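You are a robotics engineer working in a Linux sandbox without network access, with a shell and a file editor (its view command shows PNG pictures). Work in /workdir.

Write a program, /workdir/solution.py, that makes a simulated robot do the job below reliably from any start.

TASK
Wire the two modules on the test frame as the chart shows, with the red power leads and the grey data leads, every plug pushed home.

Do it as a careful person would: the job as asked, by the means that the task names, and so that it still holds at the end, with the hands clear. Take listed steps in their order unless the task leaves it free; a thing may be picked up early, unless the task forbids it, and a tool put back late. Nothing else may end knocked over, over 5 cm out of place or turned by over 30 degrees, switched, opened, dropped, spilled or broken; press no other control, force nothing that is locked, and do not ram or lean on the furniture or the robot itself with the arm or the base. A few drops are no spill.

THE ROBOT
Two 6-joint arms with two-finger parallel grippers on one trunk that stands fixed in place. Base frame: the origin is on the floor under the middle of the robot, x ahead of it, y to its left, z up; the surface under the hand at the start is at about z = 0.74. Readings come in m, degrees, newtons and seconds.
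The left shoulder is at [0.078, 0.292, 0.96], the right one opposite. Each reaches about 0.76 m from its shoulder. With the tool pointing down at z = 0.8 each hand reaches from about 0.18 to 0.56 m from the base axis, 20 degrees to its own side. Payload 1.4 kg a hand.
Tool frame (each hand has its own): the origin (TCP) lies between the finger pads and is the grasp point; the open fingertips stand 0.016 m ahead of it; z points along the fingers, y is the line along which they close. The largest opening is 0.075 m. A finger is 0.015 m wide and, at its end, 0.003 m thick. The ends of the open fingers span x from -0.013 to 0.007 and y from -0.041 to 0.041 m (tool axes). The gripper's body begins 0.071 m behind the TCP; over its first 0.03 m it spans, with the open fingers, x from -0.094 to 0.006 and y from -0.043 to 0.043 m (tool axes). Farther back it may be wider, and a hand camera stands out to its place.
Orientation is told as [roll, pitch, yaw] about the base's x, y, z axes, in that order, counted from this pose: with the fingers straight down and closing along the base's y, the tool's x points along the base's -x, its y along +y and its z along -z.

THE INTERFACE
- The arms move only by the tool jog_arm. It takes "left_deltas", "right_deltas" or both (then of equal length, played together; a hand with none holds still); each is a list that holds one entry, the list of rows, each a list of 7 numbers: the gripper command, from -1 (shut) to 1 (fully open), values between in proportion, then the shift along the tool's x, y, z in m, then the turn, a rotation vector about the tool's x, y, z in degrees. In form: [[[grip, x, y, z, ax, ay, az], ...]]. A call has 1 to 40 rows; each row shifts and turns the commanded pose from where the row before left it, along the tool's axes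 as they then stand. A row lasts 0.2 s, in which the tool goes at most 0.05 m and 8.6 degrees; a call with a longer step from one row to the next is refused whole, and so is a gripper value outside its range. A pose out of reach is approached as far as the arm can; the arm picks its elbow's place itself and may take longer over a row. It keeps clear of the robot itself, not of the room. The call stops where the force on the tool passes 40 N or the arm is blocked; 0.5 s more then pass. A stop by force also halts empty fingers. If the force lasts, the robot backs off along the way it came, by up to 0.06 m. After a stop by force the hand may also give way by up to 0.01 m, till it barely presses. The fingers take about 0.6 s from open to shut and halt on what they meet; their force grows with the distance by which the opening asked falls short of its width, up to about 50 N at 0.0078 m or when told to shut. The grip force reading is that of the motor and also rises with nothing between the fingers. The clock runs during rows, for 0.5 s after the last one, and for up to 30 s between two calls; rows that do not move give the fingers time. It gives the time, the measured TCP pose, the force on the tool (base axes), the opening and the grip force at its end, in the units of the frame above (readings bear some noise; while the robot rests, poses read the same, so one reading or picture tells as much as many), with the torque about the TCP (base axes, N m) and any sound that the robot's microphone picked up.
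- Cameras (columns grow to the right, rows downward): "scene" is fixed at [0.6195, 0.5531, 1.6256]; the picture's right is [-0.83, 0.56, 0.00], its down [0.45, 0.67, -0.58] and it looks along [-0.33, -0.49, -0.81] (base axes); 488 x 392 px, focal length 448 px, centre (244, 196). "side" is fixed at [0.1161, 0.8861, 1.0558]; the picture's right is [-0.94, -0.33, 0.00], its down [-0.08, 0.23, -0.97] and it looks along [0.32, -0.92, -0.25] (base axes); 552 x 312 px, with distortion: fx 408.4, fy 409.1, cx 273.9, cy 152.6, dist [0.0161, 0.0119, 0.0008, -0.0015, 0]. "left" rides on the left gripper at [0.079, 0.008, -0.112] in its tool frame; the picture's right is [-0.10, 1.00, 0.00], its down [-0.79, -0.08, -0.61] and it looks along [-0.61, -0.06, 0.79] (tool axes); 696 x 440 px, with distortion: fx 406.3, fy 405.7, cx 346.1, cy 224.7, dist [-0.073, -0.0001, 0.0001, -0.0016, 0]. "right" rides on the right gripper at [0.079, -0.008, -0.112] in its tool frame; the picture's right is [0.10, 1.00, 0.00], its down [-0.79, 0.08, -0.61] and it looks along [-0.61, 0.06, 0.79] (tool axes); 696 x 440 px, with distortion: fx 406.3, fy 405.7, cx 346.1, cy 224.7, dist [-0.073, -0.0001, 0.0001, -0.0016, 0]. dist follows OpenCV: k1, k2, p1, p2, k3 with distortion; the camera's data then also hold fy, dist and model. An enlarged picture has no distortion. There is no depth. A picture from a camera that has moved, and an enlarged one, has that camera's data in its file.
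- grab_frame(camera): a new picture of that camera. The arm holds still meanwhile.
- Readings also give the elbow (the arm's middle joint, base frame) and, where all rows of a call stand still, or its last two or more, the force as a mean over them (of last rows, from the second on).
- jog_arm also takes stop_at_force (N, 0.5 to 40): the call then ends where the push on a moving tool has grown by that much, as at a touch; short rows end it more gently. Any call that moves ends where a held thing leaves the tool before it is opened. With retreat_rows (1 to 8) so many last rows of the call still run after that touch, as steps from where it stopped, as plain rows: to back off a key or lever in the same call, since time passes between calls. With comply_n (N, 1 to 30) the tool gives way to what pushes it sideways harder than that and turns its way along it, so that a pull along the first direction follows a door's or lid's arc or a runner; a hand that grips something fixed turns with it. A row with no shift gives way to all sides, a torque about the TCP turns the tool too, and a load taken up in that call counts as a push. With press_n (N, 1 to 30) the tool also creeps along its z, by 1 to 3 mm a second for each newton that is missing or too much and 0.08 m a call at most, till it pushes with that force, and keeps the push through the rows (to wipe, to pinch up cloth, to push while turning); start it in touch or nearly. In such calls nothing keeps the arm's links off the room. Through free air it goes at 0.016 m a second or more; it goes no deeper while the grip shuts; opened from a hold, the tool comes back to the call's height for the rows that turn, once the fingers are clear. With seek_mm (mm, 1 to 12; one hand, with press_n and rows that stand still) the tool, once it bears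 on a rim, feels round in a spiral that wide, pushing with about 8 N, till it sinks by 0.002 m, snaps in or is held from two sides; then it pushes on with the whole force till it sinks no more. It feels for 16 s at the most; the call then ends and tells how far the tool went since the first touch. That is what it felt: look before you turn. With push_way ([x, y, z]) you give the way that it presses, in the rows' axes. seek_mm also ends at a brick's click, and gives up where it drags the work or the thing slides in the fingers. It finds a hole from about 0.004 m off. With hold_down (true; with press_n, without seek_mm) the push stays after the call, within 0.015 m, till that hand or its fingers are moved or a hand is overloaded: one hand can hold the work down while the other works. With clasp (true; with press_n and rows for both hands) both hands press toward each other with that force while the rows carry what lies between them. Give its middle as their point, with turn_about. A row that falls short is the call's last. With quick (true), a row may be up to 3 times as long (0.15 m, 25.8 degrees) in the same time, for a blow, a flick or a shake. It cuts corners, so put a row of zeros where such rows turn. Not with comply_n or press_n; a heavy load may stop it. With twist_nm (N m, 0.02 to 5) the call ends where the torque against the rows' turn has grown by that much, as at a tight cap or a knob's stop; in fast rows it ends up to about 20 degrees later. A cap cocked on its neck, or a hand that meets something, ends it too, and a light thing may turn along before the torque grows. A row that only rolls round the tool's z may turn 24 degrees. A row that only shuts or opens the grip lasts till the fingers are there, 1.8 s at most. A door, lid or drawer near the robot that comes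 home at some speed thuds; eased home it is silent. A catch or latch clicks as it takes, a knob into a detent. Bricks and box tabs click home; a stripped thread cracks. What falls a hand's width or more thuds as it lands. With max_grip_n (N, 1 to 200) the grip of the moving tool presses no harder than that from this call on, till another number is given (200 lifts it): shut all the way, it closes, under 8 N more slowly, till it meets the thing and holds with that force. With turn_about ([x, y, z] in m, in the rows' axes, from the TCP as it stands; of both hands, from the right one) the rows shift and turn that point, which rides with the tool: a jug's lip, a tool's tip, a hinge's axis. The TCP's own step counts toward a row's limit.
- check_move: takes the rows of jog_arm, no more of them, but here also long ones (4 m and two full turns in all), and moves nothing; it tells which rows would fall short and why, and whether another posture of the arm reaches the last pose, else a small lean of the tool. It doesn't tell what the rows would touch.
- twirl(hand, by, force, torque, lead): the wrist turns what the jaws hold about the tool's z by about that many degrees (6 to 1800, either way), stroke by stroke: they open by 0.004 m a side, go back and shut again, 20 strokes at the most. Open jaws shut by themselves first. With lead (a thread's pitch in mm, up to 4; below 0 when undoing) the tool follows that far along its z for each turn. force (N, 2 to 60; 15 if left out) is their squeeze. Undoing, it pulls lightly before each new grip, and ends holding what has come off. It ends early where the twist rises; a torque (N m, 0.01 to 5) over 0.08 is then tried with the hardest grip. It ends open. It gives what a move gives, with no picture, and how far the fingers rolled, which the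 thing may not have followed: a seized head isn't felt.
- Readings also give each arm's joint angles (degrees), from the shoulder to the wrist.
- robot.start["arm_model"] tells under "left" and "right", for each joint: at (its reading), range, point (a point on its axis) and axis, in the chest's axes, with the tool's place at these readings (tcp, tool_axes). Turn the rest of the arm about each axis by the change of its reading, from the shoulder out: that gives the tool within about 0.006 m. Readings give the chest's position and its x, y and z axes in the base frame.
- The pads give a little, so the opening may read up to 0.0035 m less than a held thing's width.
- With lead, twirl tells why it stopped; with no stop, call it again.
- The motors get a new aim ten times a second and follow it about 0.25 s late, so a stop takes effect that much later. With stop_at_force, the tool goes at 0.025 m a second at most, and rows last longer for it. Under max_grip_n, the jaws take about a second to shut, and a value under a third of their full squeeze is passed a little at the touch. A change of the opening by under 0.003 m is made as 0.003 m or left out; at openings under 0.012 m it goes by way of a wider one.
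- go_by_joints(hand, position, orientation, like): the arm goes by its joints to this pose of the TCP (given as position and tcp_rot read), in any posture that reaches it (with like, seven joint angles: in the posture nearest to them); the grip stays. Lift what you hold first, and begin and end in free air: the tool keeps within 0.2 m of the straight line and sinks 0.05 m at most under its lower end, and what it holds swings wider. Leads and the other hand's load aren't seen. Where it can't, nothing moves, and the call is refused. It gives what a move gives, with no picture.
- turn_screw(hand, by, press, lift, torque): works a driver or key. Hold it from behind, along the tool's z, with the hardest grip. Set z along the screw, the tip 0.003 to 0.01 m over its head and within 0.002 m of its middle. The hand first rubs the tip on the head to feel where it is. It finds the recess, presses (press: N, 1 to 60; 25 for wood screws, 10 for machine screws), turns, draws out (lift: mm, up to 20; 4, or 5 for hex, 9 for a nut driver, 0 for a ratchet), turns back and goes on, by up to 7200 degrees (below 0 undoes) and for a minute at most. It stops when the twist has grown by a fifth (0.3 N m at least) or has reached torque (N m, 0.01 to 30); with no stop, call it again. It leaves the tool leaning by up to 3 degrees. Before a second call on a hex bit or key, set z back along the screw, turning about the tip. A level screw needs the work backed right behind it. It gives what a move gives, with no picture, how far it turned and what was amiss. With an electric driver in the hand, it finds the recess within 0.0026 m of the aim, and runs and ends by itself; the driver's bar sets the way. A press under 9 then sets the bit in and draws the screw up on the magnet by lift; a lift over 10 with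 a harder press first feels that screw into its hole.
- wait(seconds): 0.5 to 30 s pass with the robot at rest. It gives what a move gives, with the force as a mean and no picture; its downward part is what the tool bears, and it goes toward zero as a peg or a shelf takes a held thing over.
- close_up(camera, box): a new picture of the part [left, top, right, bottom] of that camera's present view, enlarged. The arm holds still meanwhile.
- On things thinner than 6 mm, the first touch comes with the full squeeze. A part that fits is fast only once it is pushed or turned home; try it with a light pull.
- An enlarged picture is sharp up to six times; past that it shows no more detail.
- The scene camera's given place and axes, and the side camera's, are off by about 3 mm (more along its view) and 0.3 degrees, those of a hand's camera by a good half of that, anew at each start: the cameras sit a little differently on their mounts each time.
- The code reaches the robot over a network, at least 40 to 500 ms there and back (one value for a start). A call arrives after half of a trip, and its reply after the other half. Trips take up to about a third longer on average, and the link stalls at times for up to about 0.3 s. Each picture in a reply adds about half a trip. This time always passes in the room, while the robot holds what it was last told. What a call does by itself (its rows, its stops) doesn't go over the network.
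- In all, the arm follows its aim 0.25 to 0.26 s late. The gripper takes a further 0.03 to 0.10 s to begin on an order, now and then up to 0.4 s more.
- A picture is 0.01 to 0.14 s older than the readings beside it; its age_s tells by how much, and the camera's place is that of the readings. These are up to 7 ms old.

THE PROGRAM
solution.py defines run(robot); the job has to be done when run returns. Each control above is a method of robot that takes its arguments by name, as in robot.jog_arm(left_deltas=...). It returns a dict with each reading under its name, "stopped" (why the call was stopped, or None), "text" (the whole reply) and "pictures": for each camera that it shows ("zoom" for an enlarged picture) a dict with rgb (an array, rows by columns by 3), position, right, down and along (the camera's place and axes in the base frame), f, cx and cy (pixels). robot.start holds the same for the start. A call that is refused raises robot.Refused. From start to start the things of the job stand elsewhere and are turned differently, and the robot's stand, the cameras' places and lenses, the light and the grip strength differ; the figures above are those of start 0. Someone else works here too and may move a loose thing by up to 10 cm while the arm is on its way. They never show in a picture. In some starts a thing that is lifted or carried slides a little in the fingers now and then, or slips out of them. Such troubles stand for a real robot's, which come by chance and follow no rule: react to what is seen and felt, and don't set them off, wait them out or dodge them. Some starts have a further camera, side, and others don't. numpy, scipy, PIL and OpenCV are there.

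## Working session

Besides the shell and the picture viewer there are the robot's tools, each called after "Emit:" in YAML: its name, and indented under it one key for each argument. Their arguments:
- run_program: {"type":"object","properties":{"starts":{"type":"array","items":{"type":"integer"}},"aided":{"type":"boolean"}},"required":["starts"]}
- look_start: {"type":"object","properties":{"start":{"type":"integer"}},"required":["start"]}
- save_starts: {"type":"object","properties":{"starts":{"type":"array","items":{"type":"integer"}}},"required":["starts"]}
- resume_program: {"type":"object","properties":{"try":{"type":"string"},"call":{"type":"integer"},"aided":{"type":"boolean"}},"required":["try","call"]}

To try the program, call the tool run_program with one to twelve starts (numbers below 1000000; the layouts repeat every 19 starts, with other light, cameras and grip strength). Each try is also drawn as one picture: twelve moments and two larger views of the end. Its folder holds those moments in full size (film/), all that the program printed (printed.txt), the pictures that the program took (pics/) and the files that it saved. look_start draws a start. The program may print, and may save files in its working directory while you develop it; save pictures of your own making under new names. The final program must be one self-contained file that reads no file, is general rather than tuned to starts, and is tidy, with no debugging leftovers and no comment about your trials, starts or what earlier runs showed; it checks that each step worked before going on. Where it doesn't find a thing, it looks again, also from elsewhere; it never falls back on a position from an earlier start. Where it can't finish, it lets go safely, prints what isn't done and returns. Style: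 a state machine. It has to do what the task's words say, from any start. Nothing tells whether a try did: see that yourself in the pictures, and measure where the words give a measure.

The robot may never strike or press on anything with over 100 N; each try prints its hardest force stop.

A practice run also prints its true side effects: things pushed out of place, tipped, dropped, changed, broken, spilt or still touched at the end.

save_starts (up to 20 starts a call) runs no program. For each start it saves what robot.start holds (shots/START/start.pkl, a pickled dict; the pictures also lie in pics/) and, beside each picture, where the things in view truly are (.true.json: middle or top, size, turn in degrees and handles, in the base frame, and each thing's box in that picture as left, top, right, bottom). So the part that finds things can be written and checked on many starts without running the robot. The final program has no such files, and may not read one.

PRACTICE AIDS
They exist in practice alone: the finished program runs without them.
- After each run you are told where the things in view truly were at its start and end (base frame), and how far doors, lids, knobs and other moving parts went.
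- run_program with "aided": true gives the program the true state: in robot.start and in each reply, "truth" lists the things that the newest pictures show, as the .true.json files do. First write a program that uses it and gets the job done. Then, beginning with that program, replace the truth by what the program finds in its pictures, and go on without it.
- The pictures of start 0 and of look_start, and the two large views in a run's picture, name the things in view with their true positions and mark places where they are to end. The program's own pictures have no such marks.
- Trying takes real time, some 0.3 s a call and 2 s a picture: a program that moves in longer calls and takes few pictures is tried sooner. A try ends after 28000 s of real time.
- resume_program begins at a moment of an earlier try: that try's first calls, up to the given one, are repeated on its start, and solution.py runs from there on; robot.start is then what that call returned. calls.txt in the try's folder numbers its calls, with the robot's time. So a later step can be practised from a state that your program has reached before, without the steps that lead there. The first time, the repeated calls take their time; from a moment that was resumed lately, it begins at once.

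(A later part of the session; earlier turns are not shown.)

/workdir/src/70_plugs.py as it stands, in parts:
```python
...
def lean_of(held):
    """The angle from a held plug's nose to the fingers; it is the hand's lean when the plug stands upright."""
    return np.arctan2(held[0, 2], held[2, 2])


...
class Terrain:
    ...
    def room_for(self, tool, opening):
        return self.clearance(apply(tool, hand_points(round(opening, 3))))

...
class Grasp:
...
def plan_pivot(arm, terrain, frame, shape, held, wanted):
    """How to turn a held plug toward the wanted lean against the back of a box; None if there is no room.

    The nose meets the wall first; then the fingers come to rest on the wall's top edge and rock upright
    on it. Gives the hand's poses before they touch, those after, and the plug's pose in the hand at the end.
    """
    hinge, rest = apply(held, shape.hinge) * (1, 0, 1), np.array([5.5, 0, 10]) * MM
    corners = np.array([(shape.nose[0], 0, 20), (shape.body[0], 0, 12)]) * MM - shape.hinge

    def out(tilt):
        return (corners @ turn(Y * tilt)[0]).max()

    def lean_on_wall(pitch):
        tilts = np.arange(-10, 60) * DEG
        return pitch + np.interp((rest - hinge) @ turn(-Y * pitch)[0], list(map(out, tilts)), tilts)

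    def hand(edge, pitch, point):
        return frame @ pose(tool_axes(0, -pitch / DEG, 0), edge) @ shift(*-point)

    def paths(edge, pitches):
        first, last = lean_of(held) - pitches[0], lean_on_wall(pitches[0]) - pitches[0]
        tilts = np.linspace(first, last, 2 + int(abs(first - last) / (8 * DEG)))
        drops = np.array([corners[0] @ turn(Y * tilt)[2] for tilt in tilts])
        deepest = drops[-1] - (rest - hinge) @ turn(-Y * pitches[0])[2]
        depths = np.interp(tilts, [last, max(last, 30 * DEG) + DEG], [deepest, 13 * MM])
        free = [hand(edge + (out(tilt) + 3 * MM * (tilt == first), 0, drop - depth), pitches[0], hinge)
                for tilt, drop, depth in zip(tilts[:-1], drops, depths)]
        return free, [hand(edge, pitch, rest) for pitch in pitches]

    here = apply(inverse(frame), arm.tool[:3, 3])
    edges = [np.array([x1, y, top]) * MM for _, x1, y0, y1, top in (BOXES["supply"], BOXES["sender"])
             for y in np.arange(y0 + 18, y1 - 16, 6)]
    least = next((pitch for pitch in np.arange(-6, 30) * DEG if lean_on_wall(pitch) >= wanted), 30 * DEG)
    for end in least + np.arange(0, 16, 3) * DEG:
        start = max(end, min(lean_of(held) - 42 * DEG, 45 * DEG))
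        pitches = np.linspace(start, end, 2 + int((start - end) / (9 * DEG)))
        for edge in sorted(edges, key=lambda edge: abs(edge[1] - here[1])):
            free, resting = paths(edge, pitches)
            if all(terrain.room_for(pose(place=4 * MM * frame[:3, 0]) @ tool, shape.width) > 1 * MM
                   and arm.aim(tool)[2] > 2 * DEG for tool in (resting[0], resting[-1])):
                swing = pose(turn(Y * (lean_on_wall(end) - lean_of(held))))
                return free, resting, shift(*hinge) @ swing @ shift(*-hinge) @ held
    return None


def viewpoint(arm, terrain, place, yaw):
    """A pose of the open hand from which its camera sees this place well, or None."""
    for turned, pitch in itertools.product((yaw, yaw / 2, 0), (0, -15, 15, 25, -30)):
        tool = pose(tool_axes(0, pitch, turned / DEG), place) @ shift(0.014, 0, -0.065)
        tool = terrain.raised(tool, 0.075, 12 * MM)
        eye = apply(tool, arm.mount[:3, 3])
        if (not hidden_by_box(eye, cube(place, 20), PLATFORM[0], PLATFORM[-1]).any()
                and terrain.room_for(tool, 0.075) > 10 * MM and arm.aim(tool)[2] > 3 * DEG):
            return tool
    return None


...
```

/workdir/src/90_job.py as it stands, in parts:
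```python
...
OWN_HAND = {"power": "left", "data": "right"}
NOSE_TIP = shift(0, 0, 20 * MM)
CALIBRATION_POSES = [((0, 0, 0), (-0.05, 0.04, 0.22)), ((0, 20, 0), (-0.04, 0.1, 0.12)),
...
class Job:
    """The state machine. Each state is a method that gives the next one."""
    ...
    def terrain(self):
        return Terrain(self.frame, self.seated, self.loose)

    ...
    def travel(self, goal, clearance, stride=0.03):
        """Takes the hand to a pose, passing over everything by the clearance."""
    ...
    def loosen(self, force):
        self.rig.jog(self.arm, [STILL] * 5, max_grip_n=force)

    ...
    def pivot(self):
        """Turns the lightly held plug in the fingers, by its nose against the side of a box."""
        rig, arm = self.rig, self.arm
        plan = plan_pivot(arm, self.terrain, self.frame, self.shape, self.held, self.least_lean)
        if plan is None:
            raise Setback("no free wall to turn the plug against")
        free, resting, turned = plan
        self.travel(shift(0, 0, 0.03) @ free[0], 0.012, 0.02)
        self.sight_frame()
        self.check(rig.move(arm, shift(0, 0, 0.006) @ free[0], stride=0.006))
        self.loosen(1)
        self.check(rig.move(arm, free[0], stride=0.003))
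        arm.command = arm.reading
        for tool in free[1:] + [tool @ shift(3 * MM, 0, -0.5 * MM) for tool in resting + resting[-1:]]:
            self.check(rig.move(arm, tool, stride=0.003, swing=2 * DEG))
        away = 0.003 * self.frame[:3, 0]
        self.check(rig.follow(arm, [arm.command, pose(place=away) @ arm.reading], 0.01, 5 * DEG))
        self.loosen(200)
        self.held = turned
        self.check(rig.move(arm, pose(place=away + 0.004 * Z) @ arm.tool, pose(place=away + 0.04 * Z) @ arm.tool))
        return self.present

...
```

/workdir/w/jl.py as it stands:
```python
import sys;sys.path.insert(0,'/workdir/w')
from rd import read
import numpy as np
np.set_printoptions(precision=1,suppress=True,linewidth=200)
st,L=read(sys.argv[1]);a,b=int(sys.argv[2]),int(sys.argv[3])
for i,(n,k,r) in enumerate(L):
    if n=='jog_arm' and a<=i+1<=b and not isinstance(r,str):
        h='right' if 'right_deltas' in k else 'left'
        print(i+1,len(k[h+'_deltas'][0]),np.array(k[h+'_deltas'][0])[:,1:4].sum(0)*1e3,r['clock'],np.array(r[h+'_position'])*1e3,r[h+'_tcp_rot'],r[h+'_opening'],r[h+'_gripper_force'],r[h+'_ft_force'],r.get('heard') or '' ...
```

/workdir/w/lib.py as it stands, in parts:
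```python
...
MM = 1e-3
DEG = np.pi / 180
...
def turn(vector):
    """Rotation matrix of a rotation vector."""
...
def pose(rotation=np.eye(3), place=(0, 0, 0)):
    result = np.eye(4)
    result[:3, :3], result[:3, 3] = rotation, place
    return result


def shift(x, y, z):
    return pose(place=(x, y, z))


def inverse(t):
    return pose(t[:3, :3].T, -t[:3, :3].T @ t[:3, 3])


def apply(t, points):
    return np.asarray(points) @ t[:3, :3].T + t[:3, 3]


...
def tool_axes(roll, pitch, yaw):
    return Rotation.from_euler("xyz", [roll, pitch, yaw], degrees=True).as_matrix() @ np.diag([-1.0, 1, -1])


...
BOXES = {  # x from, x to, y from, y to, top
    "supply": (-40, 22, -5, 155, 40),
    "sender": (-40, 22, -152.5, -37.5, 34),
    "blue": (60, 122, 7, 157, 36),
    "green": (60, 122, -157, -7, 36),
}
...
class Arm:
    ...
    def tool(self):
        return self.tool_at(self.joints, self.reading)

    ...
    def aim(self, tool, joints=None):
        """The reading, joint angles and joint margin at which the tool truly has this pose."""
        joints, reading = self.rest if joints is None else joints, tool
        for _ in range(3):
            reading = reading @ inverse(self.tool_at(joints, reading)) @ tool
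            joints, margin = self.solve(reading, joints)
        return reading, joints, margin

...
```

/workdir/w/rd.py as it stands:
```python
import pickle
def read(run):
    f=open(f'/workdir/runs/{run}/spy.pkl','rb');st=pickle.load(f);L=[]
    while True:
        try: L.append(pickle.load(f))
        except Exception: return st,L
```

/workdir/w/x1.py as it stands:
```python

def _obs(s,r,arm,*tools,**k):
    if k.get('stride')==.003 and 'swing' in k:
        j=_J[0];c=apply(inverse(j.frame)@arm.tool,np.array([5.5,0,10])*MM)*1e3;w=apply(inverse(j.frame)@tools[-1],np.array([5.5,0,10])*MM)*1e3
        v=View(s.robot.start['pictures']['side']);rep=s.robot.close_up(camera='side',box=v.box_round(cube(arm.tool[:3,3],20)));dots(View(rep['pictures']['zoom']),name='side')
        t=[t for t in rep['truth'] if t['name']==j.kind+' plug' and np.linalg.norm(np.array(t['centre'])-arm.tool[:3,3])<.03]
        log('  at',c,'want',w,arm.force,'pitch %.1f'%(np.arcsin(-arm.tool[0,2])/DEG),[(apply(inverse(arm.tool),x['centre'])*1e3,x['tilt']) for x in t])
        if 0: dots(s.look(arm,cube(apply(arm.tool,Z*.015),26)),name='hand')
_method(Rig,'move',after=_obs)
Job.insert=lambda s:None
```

View /workdir/w/a.png

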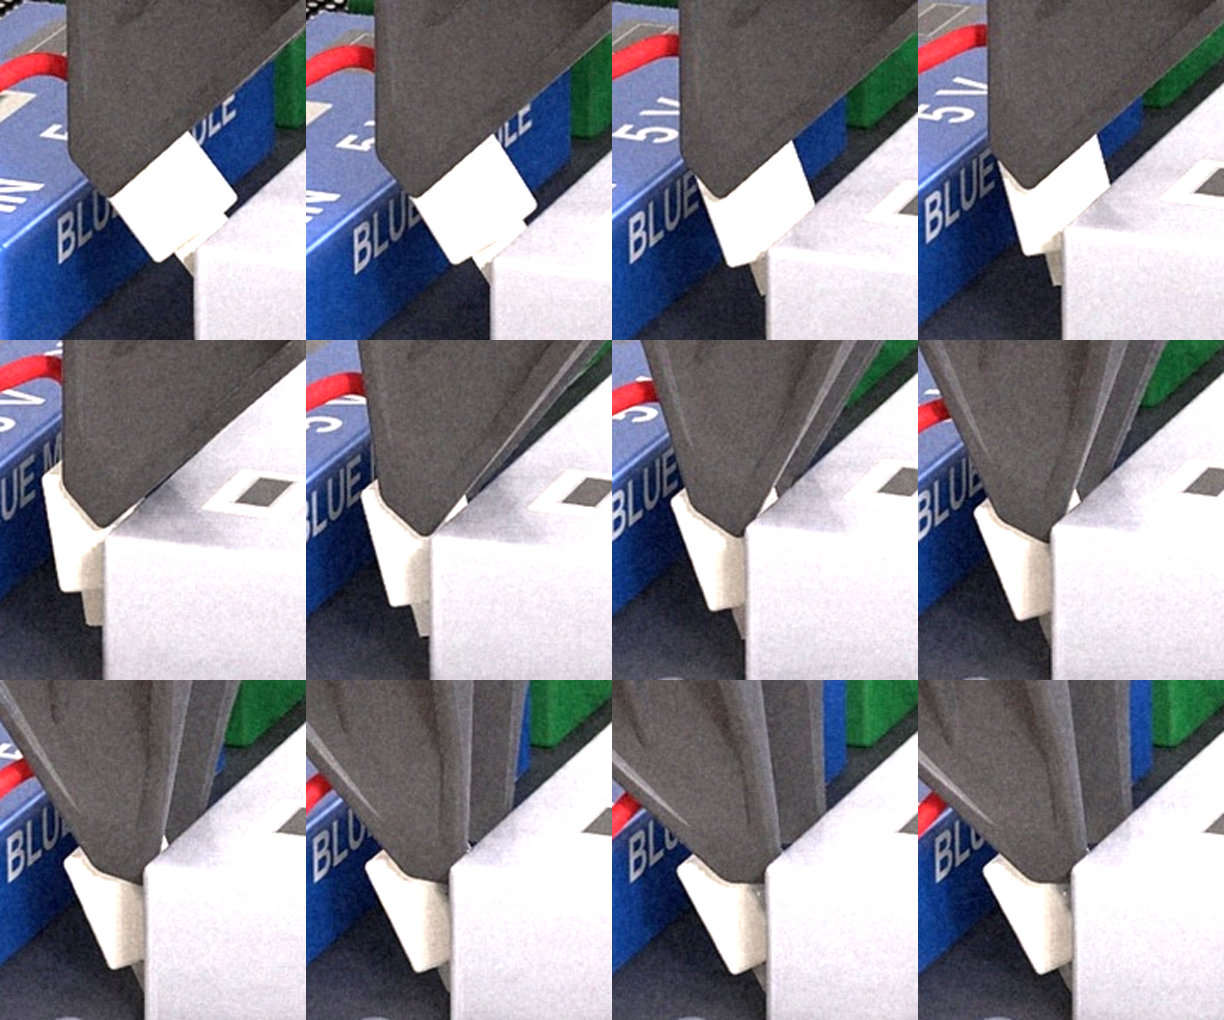

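View /workdir/w/b.png

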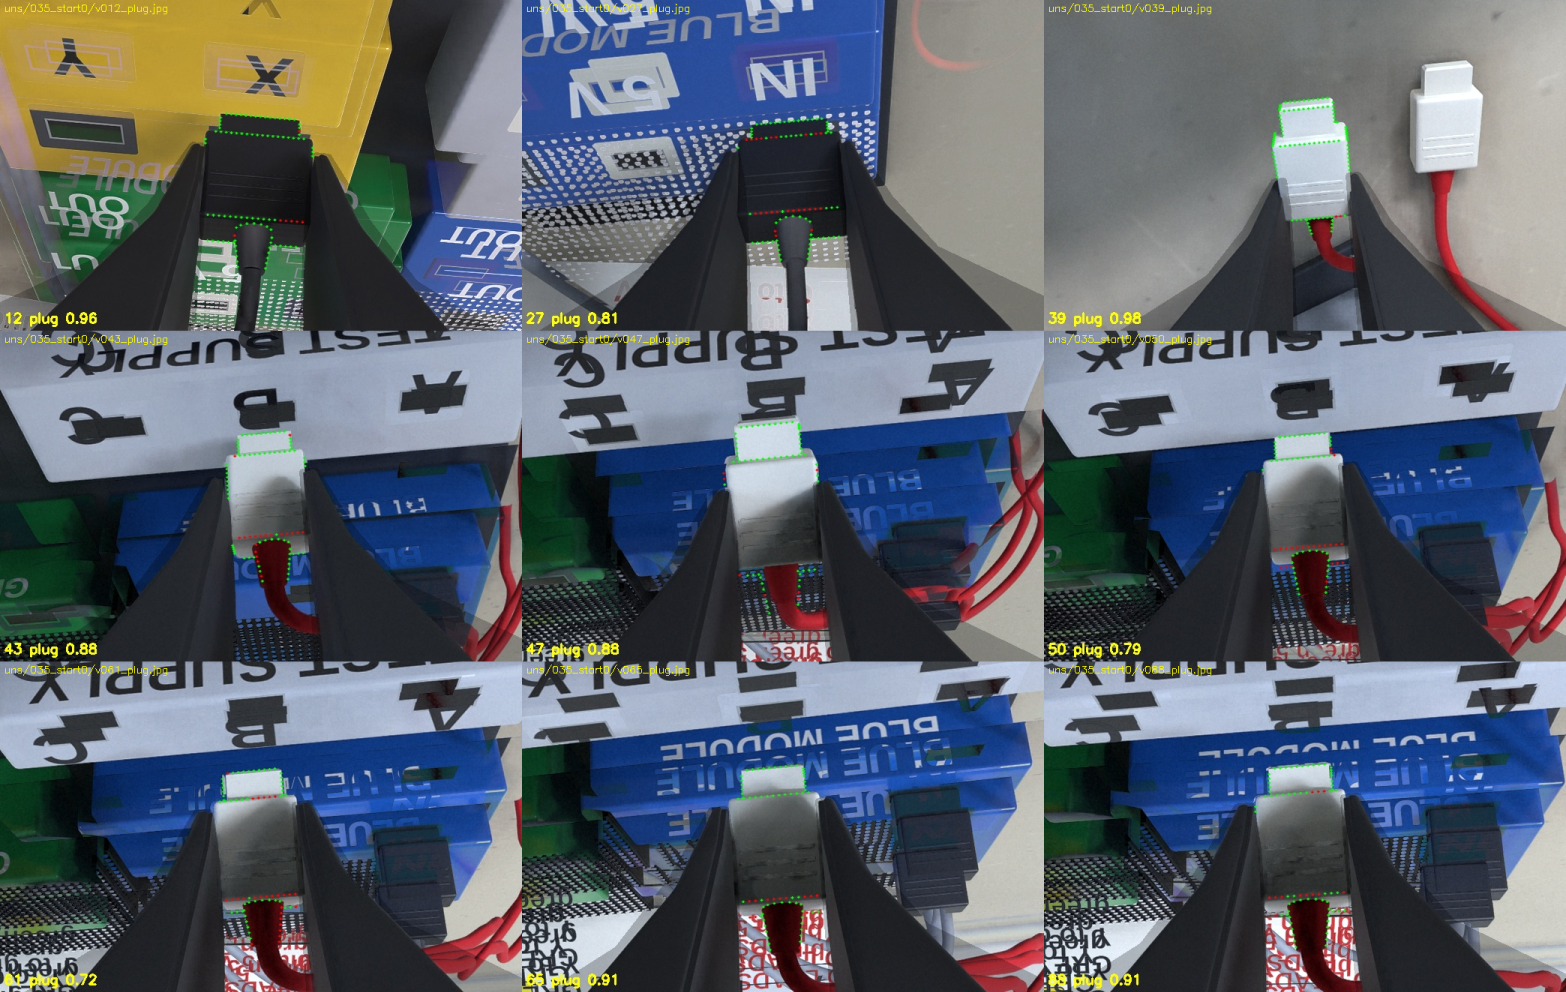

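```bash
cd /workdir && python3 - <<'E'
s=open('src/70_plugs.py').read()
s=s.replace('''    hinge, rest = apply(held, shape.hinge) * (1, 0, 1), np.array([5.5, 0, 10]) * MM
''','''    hinge = apply(held, shape.hinge) * (1, 0, 1)
''')
a=s.index('    def lean_on_wall(');b=s.index('def viewpoint(')
s=s[:a]+'''    def lean_on_wall(pitch):
        tilts = np.arange(-10, 60) * DEG
        return pitch + np.interp((FINGER_REST - hinge) @ turn(-Y * pitch)[0], list(map(out, tilts)), tilts)

    def hand(place, pitch, point):
        return frame @ pose(tool_axes(0, -pitch / DEG, 0), place) @ shift(*-point)

    def paths(edge, pitches):
        rest = np.array([FINGER_REST[0], 0, 42.5 * MM - edge[2]])
        first = lean_of(held) - pitches[0]
        last = lean_on_wall(pitches[0]) - pitches[0]
        tilts = np.linspace(first, last, 2 + int(abs(first - last) / (8 * DEG)))[:-1]
        heights = np.interp(tilts, [0, 40 * DEG], [12 * MM, 13 * MM + max(first - 42 * DEG, 0) * 30 * MM])
        free = [hand(edge * (1, 1, 0) + (out(tilt) + 3 * MM * (tilt == first), 0, height + corners[0] @ turn(Y * tilt)[2]),
                     pitches[0], hinge) for tilt, height in zip(tilts, heights)]
        return free, [hand(edge, pitch, rest) for pitch in pitches]

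    here = apply(inverse(frame), arm.tool[:3, 3])
    edges = [np.array([x1, y, top]) * MM for _, x1, y0, y1, top in (BOXES["supply"], BOXES["sender"])
             for y in np.arange(y0 + 18, y1 - 16, 6)]
    least = next((pitch for pitch in np.arange(-12, 30) * DEG if lean_on_wall(pitch) >= wanted), 30 * DEG)
    for end in least + np.arange(0, 22, 3) * DEG:
        start = max(end, min(lean_of(held) - 42 * DEG, 45 * DEG))
        pitches = np.linspace(start, end, 2 + int((start - end) / (9 * DEG)))
        for edge in sorted(edges, key=lambda edge: abs(edge[1] - here[1])):
            free, resting = paths(edge, pitches)
            if all(terrain.room_for(pose(place=6 * MM * frame[:3, 0]) @ tool, shape.width) > 1 * MM
                   and arm.aim(tool)[2] > 2 * DEG for tool in (resting[0], resting[-1])):
                swing = pose(turn(Y * (lean_on_wall(end) + 6 * DEG - lean_of(held))))
                return free, resting, shift(hinge[0] - 3 * MM, 0, 3 * MM) @ swing @ shift(*-hinge) @ held
    return None


'''+s[b:]
s=s.replace("is put\n","is put\nFINGER_REST = np.array([5.5, 0, 8]) * MM  # where the fingers rest on a box's edge while a plug is turned\n")
open('src/70_plugs.py','w').write(s)
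s=open('src/90_job.py').read()
s=s.replace("self.loosen(1)","self.loosen(PIVOT_GRIP)").replace("NOSE_TIP = ","PIVOT_GRIP = 1\nNOSE_TIP = ")
s=s.replace("self.travel(shift(0, 0, 0.03) @ free[0], 0.012, 0.02)","self.travel(shift(0, 0, 0.04) @ free[0], 0.012, 0.02)")
s=s.replace("pose(place=away + 0.04 * Z)","pose(place=away + 0.045 * Z)")
open('src/90_job.py','w').write(s)
s=open('w/x1.py').read()
s=s.replace("Job.insert=lambda s:None","Job.insert=lambda s:None\n_p=Job.present\nJob.present=lambda s:(_p(s),None)[1]")
s=s.replace("(apply(inverse(arm.tool),x['centre'])*1e3,x['tilt']) for x in t]","(round(x['tilt']+np.arcsin(arm.tool[0,2])/DEG),(lambda l:apply(inverse(arm.tool),x['centre'])[::2]*1e3+turn(Y*l)[::2]@(6.5,0,-11))(x['tilt']*DEG+np.arcsin(arm.tool[0,2]))) for x in t]")
open('w/x1.py','w').write(s)
E
EXTRA=w/x1.py w/b 035_start0 205
```

```text
(no output)
```

Emit:
resume_program:
  try: "035_start0"
  call: 205
  aided: true

```text
start 0: the program ran to its end; ended at 340 s after 42 calls; force stops 0; side effects: tw red1 b is still touched; tw red1 is still touched; picture: runs/037_start0/film.png
truly, at the start (base frame, m): red power lead middle [0.411, 0.375, 0.743]; power plug middle [0.296, 0.388, 0.746], turned -86.0 degrees; power plug middle [0.299, 0.346, 0.746], turned -86.0 degrees; red power lead middle [0.39, 0.228, 0.743]; power plug middle [0.293, 0.249, 0.746], turned -116.0 degrees; power plug middle [0.274, 0.212, 0.746], turned -116.0 degrees; grey data lead middle [0.495, -0.204, 0.743]; data plug middle [0.387, -0.182, 0.746], turned -99.0 degrees; data plug middle [0.381, -0.223, 0.746], turned -99.0 degrees; grey data lead middle [0.336, -0.208, 0.744]; data plug middle [0.247, -0.153, 0.746], turned -64.0 degrees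; data plug middle [0.266, -0.19, 0.746], turned -64.0 degrees; wiring chart middle [0.71, -0.032, 0.873], turned -102.0 degrees
truly, at the end (base frame, m): red power lead middle [0.411, 0.375, 0.743]; power plug middle [0.296, 0.388, 0.746], turned -86.0 degrees; power plug middle [0.299, 0.346, 0.746], turned -86.0 degrees; red power lead middle [0.442, 0.195, 0.796]; power plug middle [0.338, 0.237, 0.749], turned -129.0 degrees; power plug middle [0.374, 0.114, 0.817], turned -90.0 degrees; grey data lead middle [0.496, -0.196, 0.743]; data plug middle [0.392, -0.146, 0.746], turned -112.0 degrees; data plug middle [0.382, -0.211, 0.746], turned -107.0 degrees; grey data lead middle [0.458, -0.015, 0.784]; data plug middle [0.472, -0.09, 0.789], turned -91.0 degrees; data plug middle [0.519, 0.096, 0.772], turned -162.0 degrees; wiring chart middle [0.71, -0.032, 0.873], turned -102.0 degrees
```

```bash
cd /workdir && r=$(ls -d runs/* | tail -1); head -24 $r/log.txt; echo "PIVOT_GRIP=10" >> solution.py
```

```text
[205] pivot left B
[207]   frame 0 [-0.   0.1  0.1  0.3 -0.  -0.1] 0.76 114
[212]   at [ 39.9 132.4  35.7] want [ 36.6 133.   32. ] [ 2.  -0.1 -4.5] pitch -46.0 [(85, array([-2.6,  4. ]))]
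[214]   at [ 37.8 131.5  36. ] want [ 33.  133.   33.5] [2.2 1.  1.8] pitch -46.4 [(81, array([-3.4,  3.8]))]
[216]   at [ 30.9 132.4  35.6] want [ 29.3 133.   34.5] [ 4.5 -2.  -0.1] pitch -45.3 [(66, array([-2.6,  5.4]))]
[218]   at [ 28.7 132.2  36.9] want [ 26.4 133.   35. ] [ 6.   0.2 -2.8] pitch -45.4 [(61, array([-2.3,  5.9]))]
[220]   at [ 27.8 132.   36.2] want [ 24.8 133.   32.9] [3.5 0.  1.5] pitch -45.8 [(60, array([-2.4,  5.1]))]
[222]   at [ 27.6 132.8  32.2] want [ 23.8 133.   32.6] [1.9 0.8 2.6] pitch -37.6 [(56, array([-2.7,  5.9]))]
[224]   at [ 26.1 132.9  30.6] want [ 22.7 133.   32.4] [0.8 1.1 2.2] pitch -29.4 [(51, array([-5. ,  6.6]))]
[226]   at [ 24.9 132.9  30.9] want [ 21.7 133.   32.4] [ 3.4 -0.1  4.2] pitch -21.5 [(47, array([-5.9,  6.2]))]
[228]   at [ 22.5 133.   30.5] want [ 20.6 133.   32.5] [ 3.2 -0.3  6. ] pitch -12.4 [(44, array([-10.9,   6.1]))]
[230]   at [ 21.5 132.7  29.2] want [ 19.5 133.   32.8] [3.4 0.1 8.5] pitch -4.8 [(44, array([-14.8,   4.2]))]
[232]   at [ 21.  132.6  29.5] want [ 18.5 133.   33.2] [3.2 0.3 5.3] pitch 3.3 [(40, array([-16.2,   2.7]))]
[234]   at [ 21.  132.7  30.8] want [ 17.6 133.   33.8] [ 3.4 -1.3 11. ] pitch 10.7 [(37, array([-17.7,   2.2]))]
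[236]   at [ 21.3 132.8  31.2] want [ 17.6 133.   33.8] [ 4.9 -1.7  8.5] pitch 11.0 [(37, array([-17.5,   2.5]))]
[239] present left B
[241]   frame 14 [-0.  -0.1  0.   0.8 -0.   0.3] 0.87 181
[246]   plug 15 [374.4 112.1 814.7] [179.5  67.6  -0.2] 0.89 60 0.2s
[246]   held lean 37.6 [-12.2   0.1  19.7] open 19.0
```

Emit:
resume_program:
  try: "035_start0"
  call: 205
  aided: true

```text
start 0: the program ran to its end; ended at 341 s after 42 calls; force stops 0; side effects: tw red1 b is still touched; tw red1 is still touched; picture: runs/038_start0/film.png
truly, at the start (base frame, m): red power lead middle [0.411, 0.375, 0.743]; power plug middle [0.296, 0.388, 0.746], turned -86.0 degrees; power plug middle [0.299, 0.346, 0.746], turned -86.0 degrees; red power lead middle [0.39, 0.228, 0.743]; power plug middle [0.293, 0.249, 0.746], turned -116.0 degrees; power plug middle [0.274, 0.212, 0.746], turned -116.0 degrees; grey data lead middle [0.495, -0.204, 0.743]; data plug middle [0.387, -0.182, 0.746], turned -99.0 degrees; data plug middle [0.381, -0.223, 0.746], turned -99.0 degrees; grey data lead middle [0.336, -0.208, 0.744]; data plug middle [0.247, -0.153, 0.746], turned -64.0 degrees; data plug middle [0.266, -0.19, 0.746], turned -64.0 degrees; wiring chart middle [0.71, -0.032, 0.873], turned -102.0 degrees
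truly, at the end (base frame, m): red power lead middle [0.411, 0.375, 0.743]; power plug middle [0.296, 0.388, 0.746], turned -86.0 degrees; power plug middle [0.299, 0.346, 0.746], turned -86.0 degrees; red power lead middle [0.44, 0.18, 0.782]; power plug middle [0.34, 0.238, 0.747], turned -134.0 degrees; power plug middle [0.362, 0.114, 0.813], turned -89.0 degrees; grey data lead middle [0.496, -0.196, 0.743]; data plug middle [0.392, -0.146, 0.746], turned -112.0 degrees; data plug middle [0.382, -0.211, 0.746], turned -107.0 degrees; grey data lead middle [0.458, -0.015, 0.784]; data plug middle [0.472, -0.09, 0.789], turned -91.0 degrees; data plug middle [0.519, 0.096, 0.772], turned -162.0 degrees; wiring chart middle [0.71, -0.032, 0.873], turned -102.0 degrees
```

```bash
cd /workdir && r=$(ls -d runs/* | tail -1); head -24 $r/log.txt; python3 w/jl.py $(basename $r) 3 30
```

```text
[205] pivot left B
[207]   frame 0 [-0.   0.1  0.1  0.4  0.2 -0.1] 0.74 112
[212]   at [ 39.9 132.7  34.6] want [ 36.6 133.   32. ] [ 4.2 -0.2 -1.3] pitch -45.8 [(86, array([-2.8,  4.2]))]
[214]   at [ 38.9 132.3  37. ] want [ 33.  133.   33.5] [ 3.   1.3 -1.7] pitch -46.5 [(85, array([-3.,  5.]))]
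[216]   at [ 35.5 131.7  39.3] want [ 29.3 133.   34.5] [ 7.  -0.1 -1.9] pitch -46.7 [(78, array([-2.8,  5. ]))]
[218]   at [ 32.9 132.   40.1] want [ 26.4 133.   35. ] [ 8.  -1.2 -2.2] pitch -46.6 [(73, array([-4. ,  4.5]))]
[220]   at [ 31.1 132.3  38.6] want [ 24.8 133.   32.9] [7.5 1.3 1.6] pitch -46.8 [(72, array([-4.7,  4.6]))]
[222]   at [ 29.5 131.2  30.3] want [ 23.8 133.   32.6] [ 8.  -0.7  1. ] pitch -37.9 [(64, array([-4.8,  4.8]))]
[224]   at [ 28.2 131.8  29.3] want [ 22.7 133.   32.4] [4.6 0.  3.4] pitch -29.4 [(56, array([-6.1,  4.5]))]
[226]   at [ 28.  131.7  29.8] want [ 21.7 133.   32.4] [5.5 0.1 3. ] pitch -22.0 [(51, array([-5.3,  4.7]))]
[228]   at [ 27.8 132.1  28.1] want [ 20.6 133.   32.5] [ 8.5 -1.3  6.7] pitch -13.4 [(47, array([-7.8,  3.2]))]
[230]   at [ 27.3 132.8  27.2] want [ 19.5 133.   32.8] [ 8.4 -0.4  9.3] pitch -6.3 [(44, array([-9.2,  2.1]))]
[231]   jog {} [10.2 -1.1 16.7] 19.2  
[232]   at [ 26.8 133.2  28.5] want [ 18.5 133.   33.2] [10.2 -1.1 16.7] pitch 1.9 [(37, array([-8.7,  1.4]))]
[233]   jog {} [12.9 -1.2 24.9] 19.4  
[234]   at [ 23.8 134.2  28.4] want [ 17.6 133.   33.8] [12.9 -1.2 24.9] pitch 9.6 [(28, array([-9.8, -3. ]))]
[235]   jog {} [15.8 -1.6 22.8] 19.4  
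[236]   at [ 23.7 134.   29.1] want [ 17.6 133.   33.8] [15.8 -1.6 22.8] pitch 10.6 [(27, array([-9.8, -2.6]))]
[239] present left B
[241]   frame 14 [ 0.  -0.1  0.1  1.1  0.5  0.6] 0.81 173
[246]   plug 15 [366.5 113.1 816.4] [ -2.   69.4 176.8] 0.71 40 0.2s
[246]   held lean -5.2 [-5.5  0.5 17.3] open 19.2
[246]   plug 16 [362.4 112.7 810.7] [-177.9   74.9    0.6] 0.77 62 0.2s
[246]   held lean 30.4 [-0.1  0.  21.7] open 19.2
3 6 [19.5 -0.3 24.8] 300.2 [414.7 177.5 776.4] [-1.8, -41.1, 3.3] 0.019 49.6 [-0.3, 0.5, 1.8]  
4 5 [0. 0. 0.] 301.9 [414.4 177.9 776.3] [-1.5, -41.2, 3.2] 0.0192 11.7 [0.5, 0.6, 1.9]  
5 2 [4.2 0.2 3.4] 302.9 [414.  177.9 770.1] [-1.8, -41.2, 3.0] 0.0192 11.4 [-2.6, 2.2, 0.8]  
6 3 [ 3.2  0.3 -6.8] 304.2 [410.4 177.7 775.5] [-1.9, -41.9, 3.1] 0.0192 11.5 [4.2, -0.2, -1.3]  
8 3 [ 5.7  0.6 -3.9] 305.9 [409.4 177.3 777.8] [-1.9, -42.6, 3.6] 0.0192 11.1 [3.0, 1.3, -1.7]  
10 4 [ 8.6  1.3 -4.8] 307.7 [406.  176.8 780. ] [-2.2, -42.8, 4.0] 0.0192 11.1 [7.0, -0.1, -1.9]  
12 4 [ 9.3  1.9 -3.3] 309.4 [403.4 177.1 780.8] [-2.1, -42.7, 3.8] 0.0194 11.8 [8.0, -1.2, -2.2]  
14 4 [10.5  1.6 -0.4] 311.2 [401.6 177.4 779.3] [-2.0, -42.9, 3.6] 0.0192 11.4 [7.5, 1.3, 1.6]  
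16 6 [ 7.5  1.1 -1.4] 313.4 [400.4 176.3 773.1] [-1.5, -33.9, 3.0] 0.0192 11.5 [8.0, -0.7, 1.0]  
18 5 [ 2.8  1.8 -6.7] 315.4 [399.9 176.7 774.2] [-1.1, -25.3, 2.9] 0.0192 11.9 [4.6, 0.0, 3.4]  
20 5 [ 3.2  1.2 -6.8] 317.3 [400.6 176.5 776.4] [-0.7, -17.9, 3.1] 0.0192 11.3 [5.5, 0.1, 3.0]  
22 5 [ 4.7  1.2 -6.3] 319.3 [401.6 176.5 776.7] [-0.1, -9.2, 3.3] 0.0192 11.4 [8.5, -1.3, 6.7]  
24 5 [ 6.1  1.  -7.3] 321.3 [402.2 176.9 777.4] [0.2, -2.1, 2.9] 0.0192 11.7 [8.4, -0.4, 9.3]  
26 6 [ 7.1  0.2 -7.8] 323.5 [403.2 176.9 780.5] [0.4, 6.2, 3.2] 0.0192 11.5 [10.2, -1.1, 16.7]  
28 6 [ 8.1 -0.2 -5.7] 325.7 [401.9 177.4 781.8] [0.8, 13.9, 2.7] 0.0194 11.8 [12.9, -1.2, 24.9]  
30 3 [ 6.9 -0.8 -4.2] 327.2 [402.  177.2 782.7] [0.6, 14.9, 2.8] 0.0194 11.6 [15.8, -1.6, 22.8]  
```

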